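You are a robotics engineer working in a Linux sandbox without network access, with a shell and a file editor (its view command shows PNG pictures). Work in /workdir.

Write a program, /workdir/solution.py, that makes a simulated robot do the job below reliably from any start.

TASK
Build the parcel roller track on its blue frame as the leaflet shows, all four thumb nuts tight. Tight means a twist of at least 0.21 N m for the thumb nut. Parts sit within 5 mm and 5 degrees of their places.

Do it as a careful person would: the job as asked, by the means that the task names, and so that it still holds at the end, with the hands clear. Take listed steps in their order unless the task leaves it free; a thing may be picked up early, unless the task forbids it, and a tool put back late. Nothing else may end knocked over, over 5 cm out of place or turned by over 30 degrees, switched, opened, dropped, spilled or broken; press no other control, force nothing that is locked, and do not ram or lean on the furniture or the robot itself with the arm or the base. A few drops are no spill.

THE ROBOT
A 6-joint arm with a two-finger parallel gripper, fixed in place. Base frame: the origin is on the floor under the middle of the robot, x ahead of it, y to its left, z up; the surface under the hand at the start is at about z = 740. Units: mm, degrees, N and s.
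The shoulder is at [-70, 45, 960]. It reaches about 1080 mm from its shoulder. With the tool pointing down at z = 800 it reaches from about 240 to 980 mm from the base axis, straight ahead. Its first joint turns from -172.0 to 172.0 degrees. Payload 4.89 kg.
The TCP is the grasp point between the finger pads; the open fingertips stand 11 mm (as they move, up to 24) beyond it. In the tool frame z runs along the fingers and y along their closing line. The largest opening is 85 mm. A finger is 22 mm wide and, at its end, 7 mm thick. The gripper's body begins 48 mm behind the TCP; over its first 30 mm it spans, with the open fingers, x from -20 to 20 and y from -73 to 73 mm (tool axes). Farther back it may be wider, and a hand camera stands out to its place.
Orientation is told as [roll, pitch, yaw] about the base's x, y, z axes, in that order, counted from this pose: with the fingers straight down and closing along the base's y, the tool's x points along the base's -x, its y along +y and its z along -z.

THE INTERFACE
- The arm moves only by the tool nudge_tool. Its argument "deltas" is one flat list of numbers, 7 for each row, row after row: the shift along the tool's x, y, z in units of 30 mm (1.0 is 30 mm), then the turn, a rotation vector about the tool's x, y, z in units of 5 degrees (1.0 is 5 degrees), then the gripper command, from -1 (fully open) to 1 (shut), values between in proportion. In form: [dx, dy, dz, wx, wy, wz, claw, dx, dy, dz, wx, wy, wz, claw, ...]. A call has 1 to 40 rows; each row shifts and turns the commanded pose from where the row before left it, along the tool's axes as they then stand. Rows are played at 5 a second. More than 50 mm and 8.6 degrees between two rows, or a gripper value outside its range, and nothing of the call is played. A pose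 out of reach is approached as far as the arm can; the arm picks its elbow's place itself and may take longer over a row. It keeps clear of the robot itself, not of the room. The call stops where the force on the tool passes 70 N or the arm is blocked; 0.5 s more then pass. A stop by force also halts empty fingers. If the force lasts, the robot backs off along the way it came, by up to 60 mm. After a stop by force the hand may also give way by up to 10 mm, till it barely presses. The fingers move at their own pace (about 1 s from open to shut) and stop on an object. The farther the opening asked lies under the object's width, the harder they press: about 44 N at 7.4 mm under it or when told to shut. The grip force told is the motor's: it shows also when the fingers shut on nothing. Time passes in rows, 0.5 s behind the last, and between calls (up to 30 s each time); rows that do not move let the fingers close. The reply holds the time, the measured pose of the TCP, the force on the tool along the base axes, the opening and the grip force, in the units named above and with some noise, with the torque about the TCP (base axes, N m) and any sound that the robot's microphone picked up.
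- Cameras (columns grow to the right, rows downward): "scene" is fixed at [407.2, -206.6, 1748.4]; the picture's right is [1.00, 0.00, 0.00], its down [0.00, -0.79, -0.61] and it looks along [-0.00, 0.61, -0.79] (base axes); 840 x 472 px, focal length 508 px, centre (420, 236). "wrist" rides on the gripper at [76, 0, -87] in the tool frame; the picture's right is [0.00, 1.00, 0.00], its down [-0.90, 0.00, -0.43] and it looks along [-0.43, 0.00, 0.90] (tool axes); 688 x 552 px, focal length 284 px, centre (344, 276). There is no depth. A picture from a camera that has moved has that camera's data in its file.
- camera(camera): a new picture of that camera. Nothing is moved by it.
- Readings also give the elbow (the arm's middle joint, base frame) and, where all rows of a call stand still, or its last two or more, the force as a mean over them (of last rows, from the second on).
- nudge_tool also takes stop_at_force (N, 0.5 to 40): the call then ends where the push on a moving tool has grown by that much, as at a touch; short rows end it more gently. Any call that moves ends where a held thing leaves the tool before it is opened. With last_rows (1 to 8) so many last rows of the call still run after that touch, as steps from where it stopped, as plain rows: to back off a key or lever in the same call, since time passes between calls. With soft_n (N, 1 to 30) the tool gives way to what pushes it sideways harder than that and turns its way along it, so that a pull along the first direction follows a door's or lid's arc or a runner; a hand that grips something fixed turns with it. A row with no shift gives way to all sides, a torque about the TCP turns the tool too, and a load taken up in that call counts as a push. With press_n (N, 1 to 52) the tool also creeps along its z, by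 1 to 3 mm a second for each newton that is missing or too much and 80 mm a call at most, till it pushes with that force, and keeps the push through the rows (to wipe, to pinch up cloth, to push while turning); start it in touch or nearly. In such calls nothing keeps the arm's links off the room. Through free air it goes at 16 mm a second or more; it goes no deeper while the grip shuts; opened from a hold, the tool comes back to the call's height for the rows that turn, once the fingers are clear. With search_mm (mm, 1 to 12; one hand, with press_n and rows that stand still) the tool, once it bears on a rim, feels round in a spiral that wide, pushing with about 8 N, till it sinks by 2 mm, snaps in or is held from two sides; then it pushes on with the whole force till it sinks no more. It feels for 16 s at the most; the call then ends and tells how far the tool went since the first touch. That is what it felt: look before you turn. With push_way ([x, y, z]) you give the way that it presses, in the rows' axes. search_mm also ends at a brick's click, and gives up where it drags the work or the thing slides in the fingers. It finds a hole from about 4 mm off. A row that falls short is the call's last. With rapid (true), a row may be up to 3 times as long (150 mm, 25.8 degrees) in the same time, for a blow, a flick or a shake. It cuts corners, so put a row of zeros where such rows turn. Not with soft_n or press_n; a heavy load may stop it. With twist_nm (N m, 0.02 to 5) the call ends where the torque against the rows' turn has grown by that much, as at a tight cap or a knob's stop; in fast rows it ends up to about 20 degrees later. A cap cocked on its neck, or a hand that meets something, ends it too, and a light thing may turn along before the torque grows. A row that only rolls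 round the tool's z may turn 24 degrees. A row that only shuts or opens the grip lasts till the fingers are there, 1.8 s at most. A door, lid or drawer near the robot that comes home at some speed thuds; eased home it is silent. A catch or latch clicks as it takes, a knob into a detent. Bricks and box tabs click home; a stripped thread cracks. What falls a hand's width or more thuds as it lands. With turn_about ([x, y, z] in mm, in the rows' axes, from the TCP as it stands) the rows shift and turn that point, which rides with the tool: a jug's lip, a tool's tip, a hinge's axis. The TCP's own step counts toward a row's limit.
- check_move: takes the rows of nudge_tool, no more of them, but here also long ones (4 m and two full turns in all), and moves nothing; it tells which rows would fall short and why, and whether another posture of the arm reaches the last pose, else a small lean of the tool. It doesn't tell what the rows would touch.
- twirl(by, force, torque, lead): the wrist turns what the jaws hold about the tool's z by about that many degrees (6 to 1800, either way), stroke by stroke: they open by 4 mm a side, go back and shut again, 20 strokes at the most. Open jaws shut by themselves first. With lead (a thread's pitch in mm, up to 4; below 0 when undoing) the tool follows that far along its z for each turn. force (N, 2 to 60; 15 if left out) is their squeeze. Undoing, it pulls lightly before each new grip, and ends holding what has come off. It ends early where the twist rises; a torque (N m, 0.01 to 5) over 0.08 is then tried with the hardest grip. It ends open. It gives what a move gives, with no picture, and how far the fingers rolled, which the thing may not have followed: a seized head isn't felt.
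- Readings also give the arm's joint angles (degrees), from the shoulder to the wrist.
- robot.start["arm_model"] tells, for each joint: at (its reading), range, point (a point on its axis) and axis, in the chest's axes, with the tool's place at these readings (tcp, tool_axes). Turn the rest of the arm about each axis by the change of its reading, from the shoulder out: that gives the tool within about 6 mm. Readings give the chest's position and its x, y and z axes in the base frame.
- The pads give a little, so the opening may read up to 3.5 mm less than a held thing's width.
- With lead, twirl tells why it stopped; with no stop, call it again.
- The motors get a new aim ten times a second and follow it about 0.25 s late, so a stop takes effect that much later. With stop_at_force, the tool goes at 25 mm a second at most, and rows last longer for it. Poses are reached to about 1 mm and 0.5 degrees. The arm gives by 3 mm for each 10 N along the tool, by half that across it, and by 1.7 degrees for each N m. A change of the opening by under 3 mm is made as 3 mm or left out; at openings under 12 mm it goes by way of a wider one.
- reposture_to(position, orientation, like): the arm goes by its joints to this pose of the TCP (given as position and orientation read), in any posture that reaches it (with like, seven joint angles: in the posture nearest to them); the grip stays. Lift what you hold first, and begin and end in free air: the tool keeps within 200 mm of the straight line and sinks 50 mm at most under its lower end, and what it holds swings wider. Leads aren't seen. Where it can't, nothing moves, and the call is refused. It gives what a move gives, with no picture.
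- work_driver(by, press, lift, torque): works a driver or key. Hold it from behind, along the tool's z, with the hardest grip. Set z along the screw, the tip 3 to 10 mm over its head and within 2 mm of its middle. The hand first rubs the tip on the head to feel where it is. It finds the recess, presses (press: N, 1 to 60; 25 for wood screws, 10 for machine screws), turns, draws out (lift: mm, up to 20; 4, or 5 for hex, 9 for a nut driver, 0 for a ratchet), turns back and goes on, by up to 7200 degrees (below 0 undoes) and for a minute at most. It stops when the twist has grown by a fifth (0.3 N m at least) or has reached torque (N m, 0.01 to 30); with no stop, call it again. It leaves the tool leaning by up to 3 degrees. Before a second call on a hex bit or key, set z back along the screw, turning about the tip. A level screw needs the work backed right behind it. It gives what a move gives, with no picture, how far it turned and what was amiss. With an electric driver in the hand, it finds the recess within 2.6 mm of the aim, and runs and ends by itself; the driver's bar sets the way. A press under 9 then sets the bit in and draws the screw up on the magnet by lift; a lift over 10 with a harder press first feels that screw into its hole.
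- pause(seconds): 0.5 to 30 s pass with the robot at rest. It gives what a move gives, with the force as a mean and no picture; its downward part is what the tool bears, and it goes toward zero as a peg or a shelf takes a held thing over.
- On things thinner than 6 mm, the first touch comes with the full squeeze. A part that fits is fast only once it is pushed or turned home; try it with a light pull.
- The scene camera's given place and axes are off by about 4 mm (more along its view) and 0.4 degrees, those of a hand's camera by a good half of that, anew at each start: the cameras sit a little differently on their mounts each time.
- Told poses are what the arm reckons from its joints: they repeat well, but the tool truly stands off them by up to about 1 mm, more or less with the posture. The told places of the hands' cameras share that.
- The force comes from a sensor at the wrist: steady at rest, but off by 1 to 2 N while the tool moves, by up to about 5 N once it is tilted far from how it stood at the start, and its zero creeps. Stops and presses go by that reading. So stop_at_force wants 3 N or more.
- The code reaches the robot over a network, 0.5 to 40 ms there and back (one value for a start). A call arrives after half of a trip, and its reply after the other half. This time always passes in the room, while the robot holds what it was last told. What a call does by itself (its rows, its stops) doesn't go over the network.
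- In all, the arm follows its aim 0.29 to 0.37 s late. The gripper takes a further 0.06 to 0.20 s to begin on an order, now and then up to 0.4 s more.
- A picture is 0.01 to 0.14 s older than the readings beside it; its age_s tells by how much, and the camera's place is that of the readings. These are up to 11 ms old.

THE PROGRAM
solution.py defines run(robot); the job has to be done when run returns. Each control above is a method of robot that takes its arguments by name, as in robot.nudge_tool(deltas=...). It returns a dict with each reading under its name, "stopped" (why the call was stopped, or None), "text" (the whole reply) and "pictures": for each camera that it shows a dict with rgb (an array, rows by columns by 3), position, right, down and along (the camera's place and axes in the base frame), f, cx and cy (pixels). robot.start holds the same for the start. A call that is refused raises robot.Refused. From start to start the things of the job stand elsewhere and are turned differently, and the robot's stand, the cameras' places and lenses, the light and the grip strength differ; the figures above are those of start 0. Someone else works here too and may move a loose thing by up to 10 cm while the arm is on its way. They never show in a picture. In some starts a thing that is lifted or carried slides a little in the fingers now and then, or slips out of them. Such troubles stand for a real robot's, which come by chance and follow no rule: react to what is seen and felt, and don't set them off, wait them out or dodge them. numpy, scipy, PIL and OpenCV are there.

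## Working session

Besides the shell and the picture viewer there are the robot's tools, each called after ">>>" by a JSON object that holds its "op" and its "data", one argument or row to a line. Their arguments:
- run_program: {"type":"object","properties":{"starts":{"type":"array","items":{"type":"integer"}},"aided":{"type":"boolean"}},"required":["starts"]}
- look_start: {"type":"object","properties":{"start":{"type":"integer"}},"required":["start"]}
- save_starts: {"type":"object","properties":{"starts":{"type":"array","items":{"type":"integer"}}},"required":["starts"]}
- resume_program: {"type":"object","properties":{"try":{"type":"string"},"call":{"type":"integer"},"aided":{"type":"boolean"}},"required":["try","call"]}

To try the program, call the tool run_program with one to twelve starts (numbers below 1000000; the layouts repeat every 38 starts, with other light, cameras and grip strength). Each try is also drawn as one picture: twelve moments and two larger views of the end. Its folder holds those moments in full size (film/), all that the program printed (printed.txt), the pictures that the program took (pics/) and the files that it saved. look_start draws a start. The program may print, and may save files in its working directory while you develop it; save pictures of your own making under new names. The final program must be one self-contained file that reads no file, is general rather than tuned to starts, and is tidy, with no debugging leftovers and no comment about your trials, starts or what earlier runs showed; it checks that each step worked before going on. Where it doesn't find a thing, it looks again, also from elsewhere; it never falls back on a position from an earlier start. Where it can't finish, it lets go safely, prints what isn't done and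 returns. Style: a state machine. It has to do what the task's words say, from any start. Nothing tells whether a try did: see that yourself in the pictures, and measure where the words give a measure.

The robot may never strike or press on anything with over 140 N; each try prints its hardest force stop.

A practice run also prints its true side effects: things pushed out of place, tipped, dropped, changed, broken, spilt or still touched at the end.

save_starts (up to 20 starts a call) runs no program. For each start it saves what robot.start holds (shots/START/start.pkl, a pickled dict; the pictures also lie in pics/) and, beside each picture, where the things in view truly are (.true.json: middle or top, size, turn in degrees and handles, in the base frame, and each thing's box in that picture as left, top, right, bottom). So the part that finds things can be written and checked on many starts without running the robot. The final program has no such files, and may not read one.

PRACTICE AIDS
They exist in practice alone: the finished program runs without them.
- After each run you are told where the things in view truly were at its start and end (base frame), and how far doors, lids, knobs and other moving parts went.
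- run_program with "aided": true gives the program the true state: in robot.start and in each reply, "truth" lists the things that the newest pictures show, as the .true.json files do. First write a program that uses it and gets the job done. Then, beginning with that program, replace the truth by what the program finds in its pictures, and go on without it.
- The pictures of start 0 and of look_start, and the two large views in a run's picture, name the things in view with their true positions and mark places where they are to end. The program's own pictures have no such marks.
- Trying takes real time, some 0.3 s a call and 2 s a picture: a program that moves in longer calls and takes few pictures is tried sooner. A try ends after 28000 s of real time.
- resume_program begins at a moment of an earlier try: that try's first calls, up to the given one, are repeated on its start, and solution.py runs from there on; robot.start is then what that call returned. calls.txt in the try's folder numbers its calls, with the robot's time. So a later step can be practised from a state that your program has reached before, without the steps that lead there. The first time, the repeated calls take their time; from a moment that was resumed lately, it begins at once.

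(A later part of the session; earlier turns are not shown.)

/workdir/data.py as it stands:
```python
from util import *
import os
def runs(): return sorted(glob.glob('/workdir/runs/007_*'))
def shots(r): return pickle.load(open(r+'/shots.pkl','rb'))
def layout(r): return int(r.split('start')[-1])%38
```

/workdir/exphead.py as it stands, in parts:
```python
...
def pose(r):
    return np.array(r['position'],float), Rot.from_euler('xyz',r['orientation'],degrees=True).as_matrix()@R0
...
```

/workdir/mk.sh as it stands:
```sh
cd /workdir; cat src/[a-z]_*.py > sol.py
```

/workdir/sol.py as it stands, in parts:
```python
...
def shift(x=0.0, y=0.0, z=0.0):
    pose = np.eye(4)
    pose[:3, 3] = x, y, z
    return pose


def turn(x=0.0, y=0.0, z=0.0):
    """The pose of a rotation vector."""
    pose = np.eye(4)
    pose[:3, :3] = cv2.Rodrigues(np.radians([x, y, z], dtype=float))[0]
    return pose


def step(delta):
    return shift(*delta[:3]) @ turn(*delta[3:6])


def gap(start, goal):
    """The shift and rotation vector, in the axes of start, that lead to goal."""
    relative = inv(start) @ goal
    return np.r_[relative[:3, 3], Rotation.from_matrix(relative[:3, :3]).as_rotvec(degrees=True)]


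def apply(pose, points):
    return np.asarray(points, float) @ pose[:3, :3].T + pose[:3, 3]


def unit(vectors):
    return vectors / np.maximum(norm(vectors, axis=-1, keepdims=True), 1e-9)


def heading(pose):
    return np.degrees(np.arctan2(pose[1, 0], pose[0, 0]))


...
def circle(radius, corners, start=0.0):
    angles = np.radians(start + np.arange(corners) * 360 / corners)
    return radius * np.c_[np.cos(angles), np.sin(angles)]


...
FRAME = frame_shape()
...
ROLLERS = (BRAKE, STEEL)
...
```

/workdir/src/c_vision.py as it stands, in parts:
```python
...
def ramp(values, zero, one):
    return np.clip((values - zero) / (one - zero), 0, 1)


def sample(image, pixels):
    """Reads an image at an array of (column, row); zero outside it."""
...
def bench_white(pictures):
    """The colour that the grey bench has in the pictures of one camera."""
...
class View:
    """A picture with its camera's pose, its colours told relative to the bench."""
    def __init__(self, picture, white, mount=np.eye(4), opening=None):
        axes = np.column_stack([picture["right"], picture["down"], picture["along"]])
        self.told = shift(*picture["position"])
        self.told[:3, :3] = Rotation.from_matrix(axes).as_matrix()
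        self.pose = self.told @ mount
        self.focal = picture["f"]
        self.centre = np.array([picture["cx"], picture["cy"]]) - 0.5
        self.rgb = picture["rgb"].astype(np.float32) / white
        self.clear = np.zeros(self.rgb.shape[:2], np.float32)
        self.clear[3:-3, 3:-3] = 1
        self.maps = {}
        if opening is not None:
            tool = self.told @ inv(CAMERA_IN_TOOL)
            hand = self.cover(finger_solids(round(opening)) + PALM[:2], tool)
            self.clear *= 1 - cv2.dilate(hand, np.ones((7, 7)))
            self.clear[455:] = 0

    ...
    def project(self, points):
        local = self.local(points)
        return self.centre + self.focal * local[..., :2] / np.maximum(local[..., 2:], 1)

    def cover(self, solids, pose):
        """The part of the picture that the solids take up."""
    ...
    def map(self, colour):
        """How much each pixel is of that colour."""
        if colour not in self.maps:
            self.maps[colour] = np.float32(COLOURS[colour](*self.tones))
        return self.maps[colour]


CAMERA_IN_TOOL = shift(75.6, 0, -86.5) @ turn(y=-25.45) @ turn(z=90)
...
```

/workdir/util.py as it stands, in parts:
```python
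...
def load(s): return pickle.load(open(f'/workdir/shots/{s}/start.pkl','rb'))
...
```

View /workdir/v/a.png

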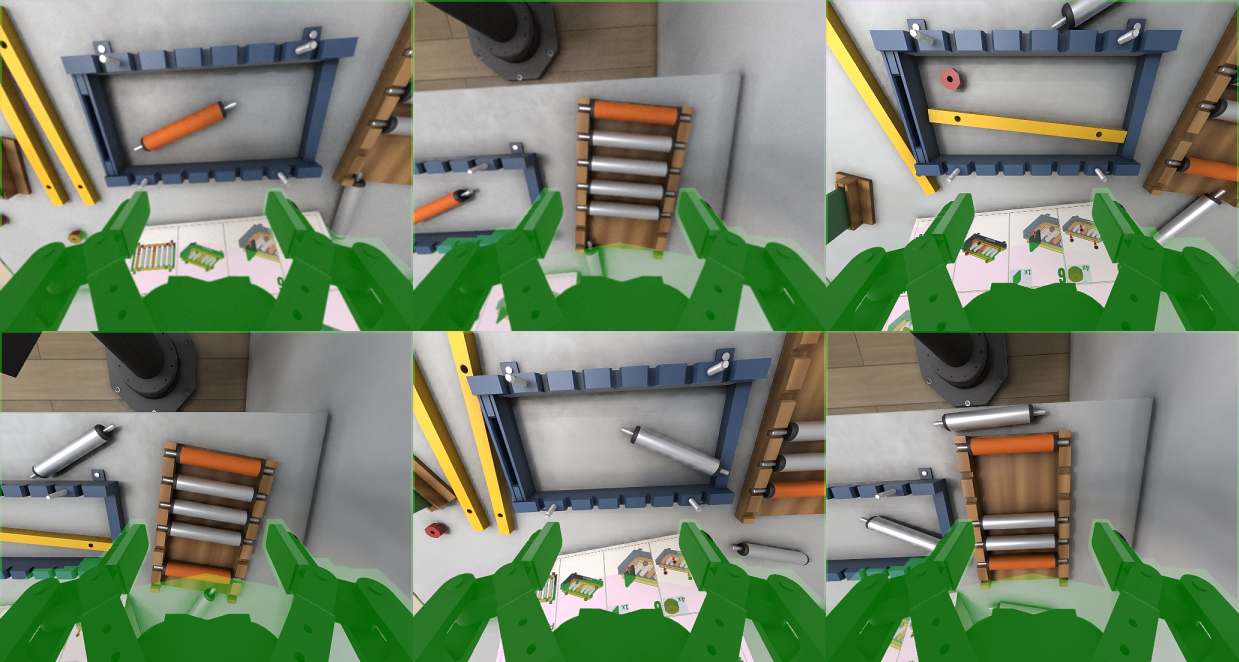

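```bash
cd /workdir; sed -i 's/PALM\[:2\], tool)/PALM[:1], tool)/; s/self.clear\[455:\] = 0/self.clear[460:] = 0/' src/c_vision.py
cat > src/d_fit.py <<'E'

# ------------------------------------------------------------------------------------ model fits
# A shape is fitted to pictures by its marks: points on its edges, each with the direction in the
# picture in which its colour should end.


def outward(view, pose, directions):
    return unit((directions @ pose[:3, :3].T @ view.pose[:3, :3])[:, :2])


def outline_marks(view, solids, pose):
    """The marks on the silhouette of the solids taken together."""
    points, first, second = np.concatenate([solid.edges for solid in solids], axis=1)
    sight = apply(inv(pose), view.pose[:3, 3]) - points
    a, b = (first * sight).sum(1, keepdims=True), (second * sight).sum(1, keepdims=True)
    keep = (a * b < 0)[:, 0]
    points, normals = points[keep], outward(view, pose, (abs(b) * first + abs(a) * second)[keep])
    if len(solids) > 1:
        covered, pixels = view.cover(solids, pose), view.project(apply(pose, points))
        along = normals[:, ::-1] * (1, -1)
        keep = sample(covered, pixels - 2.5 * normals) > 0.9
        for out, aside in (2, -2), (2, 2), (4, 0):
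            keep &= sample(covered, pixels + out * normals + aside * along) < 0.4
        points, normals = points[keep], normals[keep]
    return points, normals


def ring_marks(view, pose, points, tangents, away):
    """The marks on a circle whose colour ends in the direction away."""
    across = np.cross(tangents, apply(inv(pose), view.pose[:3, 3]) - points)
    return points, outward(view, pose, across * np.sign((across * away).sum(1, keepdims=True)))


def bore_marks(view, shape, pose):
    eye = apply(inv(pose), view.pose[:3, 3])
    spokes = np.c_[circle(1, 20), np.zeros(20)]
    for x, radius, mouth in shape.bores:
        points = radius * spokes + (x, 0, mouth * np.sign(eye[2]))
        yield (*ring_marks(view, pose, points, np.cross(spokes, (0, 0, 1)), -spokes), "lit")


def cap_marks(view, pose):
    """Both borders of a roller's black end caps."""
    eye = apply(inv(pose), view.pose[:3, 3])
    spokes = np.c_[np.zeros(48), circle(1, 48)]
    tangents, facing = np.cross(spokes, (1, 0, 0)), spokes @ unit(eye * (0, 1, 1))
    for end in (-1, 1):
        axis, near = np.array([end, 0, 0]), facing > 0.35
        yield (*ring_marks(view, pose, 14 * spokes[near] + 70 * axis, tangents[near], -axis), "black")
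        rim = facing * np.sign(76 - end * eye[0]) > 0.35
        rim &= (facing < 0.9) | (facing < 0)
        rim &= facing > -0.9
        yield (*ring_marks(view, pose, CAP_RADIUS * spokes[rim] + 76 * axis, tangents[rim], axis), "black")


CAP_RADIUS = 13.5


def marks(view, shape, pose):
    points, normals = outline_marks(view, shape.solids, pose)
    if shape in ROLLERS:
        flank = abs(points[:, 0]) < 66
        return [(points[flank][::2], normals[flank][::2], shape.colour), *cap_marks(view, pose)]
    return [(points, normals, shape.colour), *bore_marks(view, shape, pose)]


def find_edges(view, colour, pixels, normals, reach):
    """How far along its normal each mark finds the end of its colour, and whether it does."""
    offsets = np.arange(-reach - 2, reach + 2.1, 0.5)
    lines = pixels[:, None] + offsets[:, None] * normals[:, None]
    rgb = sample(view.rgb, lines)
    slope = norm(rgb[:, 2:] - rgb[:, :-2], axis=2)
    if colour == "grey":
        drop = ramp(slope[:, 3:-3], 0.02, 0.08)
    else:
        profile = sample(view.map(colour), lines)
        drop = np.minimum(profile[:, :-8] - profile[:, 8:], 1)
    score = drop * np.sqrt(slope[:, 3:-3]) * np.exp(-0.5 * (offsets[4:-4] / reach) ** 2)
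    rows, best = np.arange(len(pixels)), score.argmax(1)
    weights = slope[rows[:, None], best[:, None] + np.arange(7)]
    weights = np.maximum(weights - 0.3 * weights.max(1, keepdims=True), 1e-9)
    centroid = weights @ np.arange(-1.5, 1.6, 0.5) / weights.sum(1)
    return offsets[4:-4][best] + centroid, drop[rows, best] > 0.5


def match(view, shape, pose, reach, hidden):
    """Rows of (point, normal, found pixel, whether found) for the marks that can be seen."""
    rows = [np.zeros((0, 8))]
    for points, normals, colour in marks(view, shape, pose):
        placed = apply(pose, points)
        pixels = view.project(placed)
        seen = (view.local(placed)[:, 2] > 25) & (sample(view.clear - hidden, pixels) > 0.99)
        if shape is not FRAME:
            seen &= sample(view.map("blue"), pixels - 2 * normals) < 0.5
        if seen.any():
            offsets, found = find_edges(view, colour, pixels[seen], normals[seen], reach)
            edges = pixels[seen] + offsets[:, None] * normals[seen]
            rows.append(np.c_[points[seen], normals[seen], edges, found])
    return np.vstack(rows)


def linearise(view, pose, rows):
    """The marks' errors in pixels, and their slopes by the shape's pose and by the camera's."""
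    points, normals, edges = rows[:, :3], rows[:, 3:5], rows[:, 5:7]
    placed = apply(pose, points)
    local = view.local(placed)
    errors = ((view.project(placed) - edges) * normals).sum(1)
    by_camera = np.c_[normals, -(normals * local[:, :2]).sum(1) / local[:, 2]] * view.focal / local[:, 2:]
    by_shape = by_camera @ view.pose[:3, :3].T @ pose[:3, :3]
    return errors, np.c_[by_shape, np.radians(np.cross(points, by_shape)),
                         -by_camera, -np.radians(np.cross(local, by_camera))]


@dataclass
class Fit:
    pose: np.ndarray
    mount: np.ndarray
    marks: int
    agreement: float


def fit(shape, guess, views, spread, reaches=(8, 5, 3, 2), mount_spread=(0,) * 6, hiders=()):
    """Moves a shape from its guess, held back by spread, till its marks lie on the edges seen.

    With a mount_spread, the pose of the camera on its mount is corrected too.
    """
    stiffness = 1 / np.maximum(np.r_[spread, mount_spread], 1e-4) ** 2
    state, cameras, errors = np.zeros(12), [view.pose for view in views], np.zeros(0)
    hidden = [sum(cv2.dilate(view.cover(*hider), np.ones((5, 5))) for hider in hiders) for view in views]
    for reach in reaches:
        matches = [match(view, shape, guess @ step(state), reach, mask)
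                   for view, mask in zip(views, hidden)]
        found = np.vstack(matches)[:, 7]
        for scale in reach / 2, reach / 3, reach / 4:
            parts = [linearise(view, guess @ step(state), rows) for view, rows in zip(views, matches)]
            errors, slopes = np.hstack([p[0] for p in parts]), np.vstack([p[1] for p in parts])
            weighted = slopes.T * found / (1 + (errors / scale) ** 2)
            state -= np.linalg.solve(weighted @ slopes + np.diag(stiffness),
                                     weighted @ errors + stiffness * state)
            for view, camera in zip(views, cameras):
                view.pose = camera @ step(state[6:])
    agreement = (found * (abs(errors) < 1.0)).sum() / max(len(errors), 1)
    return Fit(guess @ step(state), step(state[6:]), len(errors), agreement)

E
sh mk.sh; cat > t2.py <<'E'
from data import *
from sol import *
import time
np.set_printoptions(suppress=True,precision=2,linewidth=200)
rough=pickle.load(open('rough.pkl','rb')); cal={}
for r in runs():
    S=shots(r); w=bench_white([s['pic'] for s in S[2:13]]); _,x,y,yaw=rough[layout(r)]
    for mode in(0,1):
        V=[View(s['pic'],w,opening=85.3) for s in S[2:13]]
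        if mode:
            for v,s in zip(V,S[2:13]): v.told[:3,3]=s['tcp'][:3,3]+(v.told@inv(CAMERA_IN_TOOL))[:3,:3]@CAMERA_IN_TOOL[:3,3]
        t=time.time(); F=shift(x,y,740)@turn(z=yaw)
        f=fit(FRAME,F,V[:5],(20,20,.5,.05,.05,3),(20,14,9,6),(3,3,3,.3,.3,.3))
        h=[(FRAME.fittings,f.pose)]
        g=fit(FRAME,shift(*f.pose[:2,3],740)@turn(z=heading(f.pose)),V[:5],(20,20,1,.1,.1,3),(4,3,2,2),(3,3,3,.3,.3,.3),h); M=f.mount@g.mount
        t=time.time()-t
        for v in V: v.pose=v.told@M
        loc=[fit(FRAME,g.pose,[v],(2,2,.01,.01,.01,.5),(3,2),hiders=h) for v in V]
        d=np.array([gap(g.pose,l.pose)[[0,1,5]] for l in loc])
        print(r[-2:],mode,g.pose[:3,3],gap(turn(z=yaw),g.pose)[3:],gap(np.eye(4),M),g.marks,round(g.agreement,2),round(t,1),'rms',np.sqrt((d[:5]**2).mean(0)),np.sqrt((d[5:]**2).mean(0)))
        if not mode: cal[r]=(w,g.pose,M)
pickle.dump(cal,open('cal.pkl','wb'))
E
python3 t2.py
```

```text
42 0 [589.28 175.43 739.62] [-0.    0.07  0.02] [-0.71  0.32 -2.41 -0.06 -0.09 -0.01] 3316 0.84 0.3 rms [0.09 0.07 0.01] [0.37 0.29 0.06]
42 1 [589.28 175.43 739.62] [-0.    0.07  0.02] [-0.71  0.32 -2.41 -0.06 -0.09 -0.01] 3316 0.84 0.2 rms [0.28 0.5  0.01] [0.23 0.45 0.06]
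45 0 [ 328.18 -436.71  740.24] [ 0.14 -0.13  2.87] [-0.25 -0.71  0.51  0.04 -0.19  0.2 ] 3286 0.71 0.2 rms [0.06 0.09 0.02] [0.42 0.62 0.1 ]
45 1 [ 328.18 -436.71  740.24] [ 0.14 -0.13  2.87] [-0.25 -0.71  0.51  0.04 -0.19  0.2 ] 3286 0.71 0.2 rms [0.65 0.23 0.01] [0.77 0.71 0.12]
46 0 [ 398.71 -435.13  739.77] [-0.03 -0.06  0.06] [-0.67  0.66 -0.69 -0.06 -0.11 -0.14] 3298 0.82 0.2 rms [0.09 0.03 0.01] [0.38 0.28 0.04]
46 1 [ 398.71 -435.13  739.77] [-0.03 -0.06  0.06] [-0.67  0.66 -0.69 -0.06 -0.11 -0.14] 3298 0.82 0.2 rms [0.42 0.56 0.01] [0.17 0.44 0.03]
48 0 [365.31 399.06 739.5 ] [ 0.06 -0.03 -0.08] [-1.62 -1.34 -0.76 -0.19 -0.17  0.11] 3350 0.85 0.2 rms [0.04 0.05 0.01] [0.28 0.41 0.12]
48 1 [365.31 399.06 739.5 ] [ 0.06 -0.03 -0.08] [-1.62 -1.34 -0.76 -0.19 -0.17  0.11] 3350 0.85 0.2 rms [0.67 0.28 0.01] [0.49 0.56 0.13]
52 0 [364.52 470.57 739.05] [-0.   -0.09  0.03] [-0.56 -0.39 -5.04 -0.09  0.19 -0.01] 3304 0.83 0.2 rms [0.14 0.06 0.02] [0.2  0.59 0.18]
52 1 [364.52 470.57 739.05] [-0.   -0.09  0.03] [-0.56 -0.39 -5.04 -0.09  0.19 -0.01] 3304 0.83 0.2 rms [0.26 0.57 0.03] [0.38 0.63 0.18]
54 0 [589.49 -24.85 739.59] [ 0.07 -0.02  0.1 ] [-1.01 -2.56  1.86 -0.11  0.09  0.17] 3283 0.82 0.2 rms [0.1  0.03 0.01] [0.25 0.72 0.22]
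54 1 [589.49 -24.85 739.59] [ 0.07 -0.02  0.1 ] [-1.01 -2.56  1.86 -0.11  0.09  0.17] 3283 0.82 0.2 rms [0.17 0.71 0.01] [0.33 1.09 0.22]
58 0 [364.7  471.09 739.86] [ 0.07  0.01 -2.93] [ 2.37 -0.24 -0.29 -0.07  0.   -0.2 ] 3326 0.86 0.2 rms [0.07 0.03 0.02] [0.19 0.41 0.11]
58 1 [364.7  471.09 739.86] [ 0.07  0.01 -2.93] [ 2.37 -0.24 -0.29 -0.07  0.   -0.2 ] 3326 0.86 0.2 rms [0.14 0.67 0.02] [0.28 0.69 0.18]
66 0 [399.63 505.23 739.41] [-0.    0.05  0.06] [ 1.27  1.4  -1.51  0.11  0.   -0.02] 3289 0.87 0.2 rms [0.05 0.05 0.01] [0.46 0.36 0.11]
66 1 [399.63 505.23 739.41] [-0.    0.05  0.06] [ 1.27  1.4  -1.51  0.11  0.   -0.02] 3289 0.87 0.2 rms [0.63 0.21 0.01] [0.97 0.65 0.11]
72 0 [590.95 124.78 740.13] [0.04 0.01 0.03] [-0.19  1.8   3.21  0.03  0.36  0.08] 3294 0.81 0.2 rms [0.09 0.04 0.01] [0.46 0.29 0.15]
72 1 [590.95 124.78 740.13] [0.04 0.01 0.03] [-0.19  1.8   3.21  0.03  0.36  0.08] 3294 0.81 0.2 rms [0.16 0.73 0.01] [0.38 0.59 0.16]
75 0 [640.62 224.8  739.62] [0.04 0.06 0.03] [ 0.05  0.4  -1.97  0.21  0.11 -0.04] 3282 0.83 0.2 rms [0.08 0.04 0.01] [0.44 0.1  0.06]
75 1 [640.62 224.8  739.62] [0.04 0.06 0.03] [ 0.05  0.4  -1.97  0.21  0.11 -0.04] 3282 0.83 0.2 rms [0.53 0.37 0.01] [0.93 0.29 0.06]
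```

```bash
cd /workdir; ls; ls src runs; cat mk.sh; cat src/a_geometry.py src/b_models.py
```

```text
arm0.py
ba.py
cal.pkl
core0.py
data.py
exphead.py
mk.sh
o1.py
o2.py
o3.py
o4.py
o5.py
o6.py
o7.py
pics
rough.pkl
runs
shots
sol.py
solution.py
src
start0
t1.py
t2.py
truth_dump.py
util.py
v
runs:
003_start1
004_start0
005_start0
006_start38
006_start65
007_start42
007_start45
007_start46
007_start48
007_start52
007_start54
007_start58
007_start66
007_start72
007_start75

src:
a_geometry.py
b_models.py
c_vision.py
d_fit.py
cd /workdir; cat src/[a-z]_*.py > sol.py
"""Builds the parcel roller track that the leaflet shows.

The program is a state machine (see Job). It finds the bolted frame, calibrates the wrist camera
on it and maps the bench. Then it fetches the parts in the leaflet's order, measures how each sits
in the fingers, sets it in by feel and checks it. Units are mm, degrees, N and s; poses are 4 x 4
matrices in the base frame unless a name or a comment says otherwise.
"""
import itertools
from dataclasses import dataclass
from functools import cached_property, lru_cache

import cv2
import numpy as np
from numpy.linalg import inv, norm
from scipy.spatial import ConvexHull
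from scipy.spatial.transform import Rotation

# ------------------------------------------------------------------------------------ geometry


def shift(x=0.0, y=0.0, z=0.0):
    pose = np.eye(4)
    pose[:3, 3] = x, y, z
    return pose


def turn(x=0.0, y=0.0, z=0.0):
    """The pose of a rotation vector."""
    pose = np.eye(4)
    pose[:3, :3] = cv2.Rodrigues(np.radians([x, y, z], dtype=float))[0]
    return pose


def step(delta):
    return shift(*delta[:3]) @ turn(*delta[3:6])


def gap(start, goal):
    """The shift and rotation vector, in the axes of start, that lead to goal."""
    relative = inv(start) @ goal
    return np.r_[relative[:3, 3], Rotation.from_matrix(relative[:3, :3]).as_rotvec(degrees=True)]


def apply(pose, points):
    return np.asarray(points, float) @ pose[:3, :3].T + pose[:3, 3]


def unit(vectors):
    return vectors / np.maximum(norm(vectors, axis=-1, keepdims=True), 1e-9)


def heading(pose):
    return np.degrees(np.arctan2(pose[1, 0], pose[0, 0]))


def wrap(angle, period=360.0):
    return (angle + period / 2) % period - period / 2


def circle(radius, corners, start=0.0):
    angles = np.radians(start + np.arange(corners) * 360 / corners)
    return radius * np.c_[np.cos(angles), np.sin(angles)]


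class Solid:
    """A convex body, given by its corners."""

    def __init__(self, corners):
        self.corners = np.array(corners, float)
        self.hull = ConvexHull(self.corners)
        self.planes = np.unique(self.hull.equations.round(5), axis=0)

    @cached_property
    def edges(self):
        """Points along the edges, each with the normals of the two faces that meet there."""
        rows, faces, normals = [], self.hull.simplices, self.hull.equations[:, :3]
        for i, neighbours in enumerate(self.hull.neighbors):
            for j in neighbours:
                if i < j and normals[i] @ normals[j] < 0.9999:
                    a, b = self.corners[np.intersect1d(faces[i], faces[j])]
                    count = max(1, round(norm(b - a) / 2.5))
                    rows += [(a + (b - a) * (k + 0.5) / count, normals[i], normals[j])
                             for k in range(count)]
        return np.array(rows).transpose(1, 0, 2)

    @cached_property
    def wire(self):
        return np.vstack([self.corners, self.edges[0][::3]])

    @cached_property
    def skin(self):
        """Points that cover the surface."""
        low, high = self.corners.min(0), self.corners.max(0)
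        spacing = max(4.0, norm(high - low) / 55)
        axes = [np.linspace(a, b, int((b - a) / spacing) + 2) for a, b in zip(low, high)]
        grid = np.stack(np.meshgrid(*axes), -1).reshape(-1, 3)
        depth = self.distance(grid)
        return np.vstack([self.wire, grid[(depth < 0.1) & (depth > -0.7 * spacing)]])

    def distance(self, points):
        """How far points lie outside at least; below zero inside."""
        return (points @ self.planes[:, :3].T + self.planes[:, 3]).max(1)


def prism(section, axis, low, high):
    return Solid([np.insert(point, axis, end) for point in np.array(section, float)
                  for end in (low, high)])


def box(xs, ys, zs):
    return Solid(list(itertools.product(xs, ys, zs)))


def cloud(solids, pose):
    return apply(pose, np.vstack([solid.skin for solid in solids]))


# ------------------------------------------------------------------------------------ the kit
# The frame's axes start on the bench under its middle; x runs toward the end stop's pocket.
# A part's axes start at its middle; the fingers close along its y and come down its z.

BENCH_Z = 740.0
SLOT_X = 46.0 * np.arange(-3, 4)
BRAKE_SLOTS = (3, 6)
RAIL_Y, RAIL_TOP, AXLE_Z = 88.0, 45.0, 35.0
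STUD_X, STUD_TOP = 115.0, 77.0
STUDS = [(x, y) for y in (RAIL_Y, -RAIL_Y) for x in (-STUD_X, STUD_X)]
POCKET_X, POCKET_TOP, POCKET_FLOOR = 174.5, 38.0, 8.0


@dataclass(eq=False)
class Shape:
    """Solids of one colour, the fittings on them, and bores (x, radius, z of the two mouths)."""
    name: str
    colour: str
    solids: list
    fittings: tuple = ()
    bores: tuple = ()

    @cached_property
    def bodies(self):
        return [*self.solids, *self.fittings]

    @cached_property
    def half(self):
        return np.abs(np.vstack([solid.corners for solid in self.bodies])).max(0)


def frame_shape():
    solids = [box((-185, -164), (-78, 78), (0, 20)), box((164, 185), (-78, 78), (0, POCKET_TOP))]
    fittings = [prism(circle(4.2, 8) + stud, 2, RAIL_TOP, STUD_TOP) for stud in STUDS]
    for side in (-1, 1):
        solids.append(box((-185, 185), (78 * side, 98 * side), (0, 31)))
        for a, b in zip([-185, *(SLOT_X + 4.5)], [*(SLOT_X - 4.5), 185]):
            tooth = [(a, 20), (b, 20), (b, 40.5), (a, 40.5),
                     (a + 2.7 * (a > -185), RAIL_TOP), (b - 2.7 * (b < 185), RAIL_TOP)]
            solids.append(prism(tooth, 1, 78 * side, 98 * side))
        fittings += [box((x - 12, x + 12), (98 * side, 122 * side), (0, 6)) for x in (-150, 150)]
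    return Shape("frame", "blue", solids, fittings)


def roller_shape(name, colour):
    return Shape(name, colour, [prism(circle(14, 32), 0, -70, 70)],
                 [prism(circle(13.5, 16), 0, -76, 76), prism(circle(4, 8), 0, -95, 95)])


def stop_shape():
    outline = [corner + np.sign(corner) * (44, 36.5) for corner in circle(6, 12, 15)]
    return Shape("end stop", "green", [prism(outline, 1, -4, 4)])


FRAME = frame_shape()
BRAKE = roller_shape("brake roller", "orange")
STEEL = roller_shape("steel roller", "grey")
ROLLERS = (BRAKE, STEEL)
BAR = Shape("guide bar", "yellow", [box((-160, 160), (-10, 10), (-10, 10))],
            bores=[(-STUD_X, 4.8, 10), (STUD_X, 4.8, 10)])
NUT = Shape("thumb nut", "red", [prism(circle(14.6, 8, 22.5), 2, -9, 9)], bores=[(0, 4.25, 9)])
STOP = stop_shape()
STOP_STAND = Shape("slotted block", "brown",
                   [box((-60, 60), (-30, 30), (0, 8)), box((-60, 60), (-11, 11), (0, 30))])
CRADLE = Shape("cradle", "brown", [box((-162, 162), (-98, 98), (0, 6)),
                                   box((-162, 162), (78, 98), (0, 28)),
                                   box((-162, 162), (-98, -78), (0, 28))])
LEAFLET = Shape("leaflet", "ink", [prism([(0, 0), (134, 265), (193, 0)], 0, -210, 210)])

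# ------------------------------------------------------------------------------------ the hand

WIDE_OPEN = 85.0
HAND_DOWN = np.diag([-1.0, 1.0, -1.0, 1.0])


def fingertip(opening):
    """How far the fingertips, which swing on links, stand beyond the TCP."""
    return np.sqrt(57.5 ** 2 - (opening / 2 - 5.7) ** 2) - 33.0


@lru_cache(maxsize=None)
def finger_solids(opening, behind=0):
    """Both fingers with their links in the tool's axes, drawn out backward by behind."""
    a, tip = opening / 2, fingertip(opening)
    pieces = [(11, [(a, tip), (a + 7.5, tip), (a, tip - 38), (a + 7.5, tip - 38)]),
              (8, [(a + 7, tip - 7), (a + 12, tip - 22), (a + 13, tip - 38), (a + 7, tip - 38)]),
              (14, [(a + 1, tip - 38), (a + 14, tip - 38), (a + 14, tip - 52), (a + 1, tip - 52)]),
              (20, [(a + 1, tip - 48), (a + 14, tip - 48), (21, -78), (6, -78)]),
              (14, [(a + 12, tip - 44), (a + 32, tip - 44), (73, -66), (73, -78), (45, -78)])]
    return [prism([(side * y, z - back) for y, z in section for back in {0, behind}], 0, -half, half)
            for half, section in pieces for side in (-1, 1)]


PALM = [box((-20, 20), (-40, 40), (-80, -48)), prism(circle(46, 12), 2, -200, -62),
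        box((35, 102), (-22, 22), (-140, -72))]
```

```bash
cd /workdir; cat src/c_vision.py src/d_fit.py
```

```text
# ------------------------------------------------------------------------------------ pictures


def ramp(values, zero, one):
    return np.clip((values - zero) / (one - zero), 0, 1)


def sample(image, pixels):
    """Reads an image at an array of (column, row); zero outside it."""
    flat = np.float32(pixels).reshape(-1, 2)
    padded = np.resize(flat, (len(flat) // 4096 + 1, 4096, 2)) if len(flat) > 4096 else flat[None]
    if not len(flat):
        return np.zeros(pixels.shape[:-1] + image.shape[2:], image.dtype)
    values = cv2.remap(image, padded, None, cv2.INTER_LINEAR).reshape(-1, *image.shape[2:])
    return values[:len(flat)].reshape(pixels.shape[:-1] + image.shape[2:])


def bench_white(pictures):
    """The colour that the grey bench has in the pictures of one camera."""
    pixels = np.vstack([p["rgb"][:300:4, ::4].reshape(-1, 3) for p in pictures]).astype(np.float32)
    pixels = pixels[pixels.min(1) > 55]
    white = np.median(pixels, axis=0)
    for _ in range(3):
        tinted = pixels / white
        white = np.median(pixels[tinted.max(1) < 1.15 * tinted.min(1)], axis=0)
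    return white


class View:
    """A picture with its camera's pose, its colours told relative to the bench."""

    def __init__(self, picture, white, mount=np.eye(4), opening=None):
        axes = np.column_stack([picture["right"], picture["down"], picture["along"]])
        self.told = shift(*picture["position"])
        self.told[:3, :3] = Rotation.from_matrix(axes).as_matrix()
        self.pose = self.told @ mount
        self.focal = picture["f"]
        self.centre = np.array([picture["cx"], picture["cy"]]) - 0.5
        self.rgb = picture["rgb"].astype(np.float32) / white
        self.clear = np.zeros(self.rgb.shape[:2], np.float32)
        self.clear[3:-3, 3:-3] = 1
        self.maps = {}
        if opening is not None:
            tool = self.told @ inv(CAMERA_IN_TOOL)
            hand = self.cover(finger_solids(round(opening)) + PALM[:1], tool)
            self.clear *= 1 - cv2.dilate(hand, np.ones((7, 7)))
            self.clear[460:] = 0

    def local(self, points):
        return (points - self.pose[:3, 3]) @ self.pose[:3, :3]

    def project(self, points):
        local = self.local(points)
        return self.centre + self.focal * local[..., :2] / np.maximum(local[..., 2:], 1)

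    def cover(self, solids, pose):
        """The part of the picture that the solids take up."""
        mask = np.zeros_like(self.clear)
        for solid in solids:
            points = apply(pose, solid.wire)
            points = points[self.local(points)[:, 2] > 15]
            if len(points) > 2:
                outline = cv2.convexHull(np.int32(self.project(points) * 8))
                cv2.fillConvexPoly(mask, outline, 1, shift=3)
        return mask

    @cached_property
    def tones(self):
        """Logarithms of red over green and of green over blue, and the brightest channel."""
        red, green, blue = cv2.split(cv2.GaussianBlur(self.rgb, (0, 0), 0.7) + 0.02)
        return np.log(red / green), np.log(green / blue), np.maximum(np.maximum(red, green), blue)

    def map(self, colour):
        """How much each pixel is of that colour."""
        if colour not in self.maps:
            self.maps[colour] = np.float32(COLOURS[colour](*self.tones))
        return self.maps[colour]


CAMERA_IN_TOOL = shift(75.6, 0, -86.5) @ turn(y=-25.45) @ turn(z=90)
COLOURS = {
    "blue": lambda u, v, light: ramp(-u - v, 0.12, 0.24) * ramp(v, 0.02, -0.05),
}


# ------------------------------------------------------------------------------------ model fits
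# A shape is fitted to pictures by its marks: points on its edges, each with the direction in the
# picture in which its colour should end.


def outward(view, pose, directions):
    return unit((directions @ pose[:3, :3].T @ view.pose[:3, :3])[:, :2])


def outline_marks(view, solids, pose):
    """The marks on the silhouette of the solids taken together."""
    points, first, second = np.concatenate([solid.edges for solid in solids], axis=1)
    sight = apply(inv(pose), view.pose[:3, 3]) - points
    a, b = (first * sight).sum(1, keepdims=True), (second * sight).sum(1, keepdims=True)
    keep = (a * b < 0)[:, 0]
    points, normals = points[keep], outward(view, pose, (abs(b) * first + abs(a) * second)[keep])
    if len(solids) > 1:
        covered, pixels = view.cover(solids, pose), view.project(apply(pose, points))
        along = normals[:, ::-1] * (1, -1)
        keep = sample(covered, pixels - 2.5 * normals) > 0.9
        for out, aside in (2, -2), (2, 2), (4, 0):
            keep &= sample(covered, pixels + out * normals + aside * along) < 0.4
        points, normals = points[keep], normals[keep]
    return points, normals


def ring_marks(view, pose, points, tangents, away):
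    """The marks on a circle whose colour ends in the direction away."""
    across = np.cross(tangents, apply(inv(pose), view.pose[:3, 3]) - points)
    return points, outward(view, pose, across * np.sign((across * away).sum(1, keepdims=True)))


def bore_marks(view, shape, pose):
    eye = apply(inv(pose), view.pose[:3, 3])
    spokes = np.c_[circle(1, 20), np.zeros(20)]
    for x, radius, mouth in shape.bores:
        points = radius * spokes + (x, 0, mouth * np.sign(eye[2]))
        yield (*ring_marks(view, pose, points, np.cross(spokes, (0, 0, 1)), -spokes), "lit")


def cap_marks(view, pose):
    """Both borders of a roller's black end caps."""
    eye = apply(inv(pose), view.pose[:3, 3])
    spokes = np.c_[np.zeros(48), circle(1, 48)]
    tangents, facing = np.cross(spokes, (1, 0, 0)), spokes @ unit(eye * (0, 1, 1))
    for end in (-1, 1):
        axis, near = np.array([end, 0, 0]), facing > 0.35
        yield (*ring_marks(view, pose, 14 * spokes[near] + 70 * axis, tangents[near], -axis), "black")
        rim = facing * np.sign(76 - end * eye[0]) > 0.35
        rim &= (facing < 0.9) | (facing < 0)
        rim &= facing > -0.9
        yield (*ring_marks(view, pose, CAP_RADIUS * spokes[rim] + 76 * axis, tangents[rim], axis), "black")


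CAP_RADIUS = 13.5


def marks(view, shape, pose):
    points, normals = outline_marks(view, shape.solids, pose)
    if shape in ROLLERS:
        flank = abs(points[:, 0]) < 66
        return [(points[flank][::2], normals[flank][::2], shape.colour), *cap_marks(view, pose)]
    return [(points, normals, shape.colour), *bore_marks(view, shape, pose)]


def find_edges(view, colour, pixels, normals, reach):
    """How far along its normal each mark finds the end of its colour, and whether it does."""
    offsets = np.arange(-reach - 2, reach + 2.1, 0.5)
    lines = pixels[:, None] + offsets[:, None] * normals[:, None]
    rgb = sample(view.rgb, lines)
    slope = norm(rgb[:, 2:] - rgb[:, :-2], axis=2)
    if colour == "grey":
        drop = ramp(slope[:, 3:-3], 0.02, 0.08)
    else:
        profile = sample(view.map(colour), lines)
        drop = np.minimum(profile[:, :-8] - profile[:, 8:], 1)
    score = drop * np.sqrt(slope[:, 3:-3]) * np.exp(-0.5 * (offsets[4:-4] / reach) ** 2)
    rows, best = np.arange(len(pixels)), score.argmax(1)
    weights = slope[rows[:, None], best[:, None] + np.arange(7)]
    weights = np.maximum(weights - 0.3 * weights.max(1, keepdims=True), 1e-9)
    centroid = weights @ np.arange(-1.5, 1.6, 0.5) / weights.sum(1)
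    return offsets[4:-4][best] + centroid, drop[rows, best] > 0.5


def match(view, shape, pose, reach, hidden):
    """Rows of (point, normal, found pixel, whether found) for the marks that can be seen."""
    rows = [np.zeros((0, 8))]
    for points, normals, colour in marks(view, shape, pose):
        placed = apply(pose, points)
        pixels = view.project(placed)
        seen = (view.local(placed)[:, 2] > 25) & (sample(view.clear - hidden, pixels) > 0.99)
        if shape is not FRAME:
            seen &= sample(view.map("blue"), pixels - 2 * normals) < 0.5
        if seen.any():
            offsets, found = find_edges(view, colour, pixels[seen], normals[seen], reach)
            edges = pixels[seen] + offsets[:, None] * normals[seen]
            rows.append(np.c_[points[seen], normals[seen], edges, found])
    return np.vstack(rows)


def linearise(view, pose, rows):
    """The marks' errors in pixels, and their slopes by the shape's pose and by the camera's."""
    points, normals, edges = rows[:, :3], rows[:, 3:5], rows[:, 5:7]
    placed = apply(pose, points)
    local = view.local(placed)
    errors = ((view.project(placed) - edges) * normals).sum(1)
    by_camera = np.c_[normals, -(normals * local[:, :2]).sum(1) / local[:, 2]] * view.focal / local[:, 2:]
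    by_shape = by_camera @ view.pose[:3, :3].T @ pose[:3, :3]
    return errors, np.c_[by_shape, np.radians(np.cross(points, by_shape)),
                         -by_camera, -np.radians(np.cross(local, by_camera))]


@dataclass
class Fit:
    pose: np.ndarray
    mount: np.ndarray
    marks: int
    agreement: float


def fit(shape, guess, views, spread, reaches=(8, 5, 3, 2), mount_spread=(0,) * 6, hiders=()):
    """Moves a shape from its guess, held back by spread, till its marks lie on the edges seen.

    With a mount_spread, the pose of the camera on its mount is corrected too.
    """
    stiffness = 1 / np.maximum(np.r_[spread, mount_spread], 1e-4) ** 2
    state, cameras, errors = np.zeros(12), [view.pose for view in views], np.zeros(0)
    hidden = [sum(cv2.dilate(view.cover(*hider), np.ones((5, 5))) for hider in hiders) for view in views]
    for reach in reaches:
        matches = [match(view, shape, guess @ step(state), reach, mask)
                   for view, mask in zip(views, hidden)]
        found = np.vstack(matches)[:, 7]
        for scale in reach / 2, reach / 3, reach / 4:
            parts = [linearise(view, guess @ step(state), rows) for view, rows in zip(views, matches)]
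            errors, slopes = np.hstack([p[0] for p in parts]), np.vstack([p[1] for p in parts])
            weighted = slopes.T * found / (1 + (errors / scale) ** 2)
            state -= np.linalg.solve(weighted @ slopes + np.diag(stiffness),
                                     weighted @ errors + stiffness * state)
            for view, camera in zip(views, cameras):
                view.pose = camera @ step(state[6:])
    agreement = (found * (abs(errors) < 1.0)).sum() / max(len(errors), 1)
    return Fit(guess @ step(state), step(state[6:]), len(errors), agreement)
```

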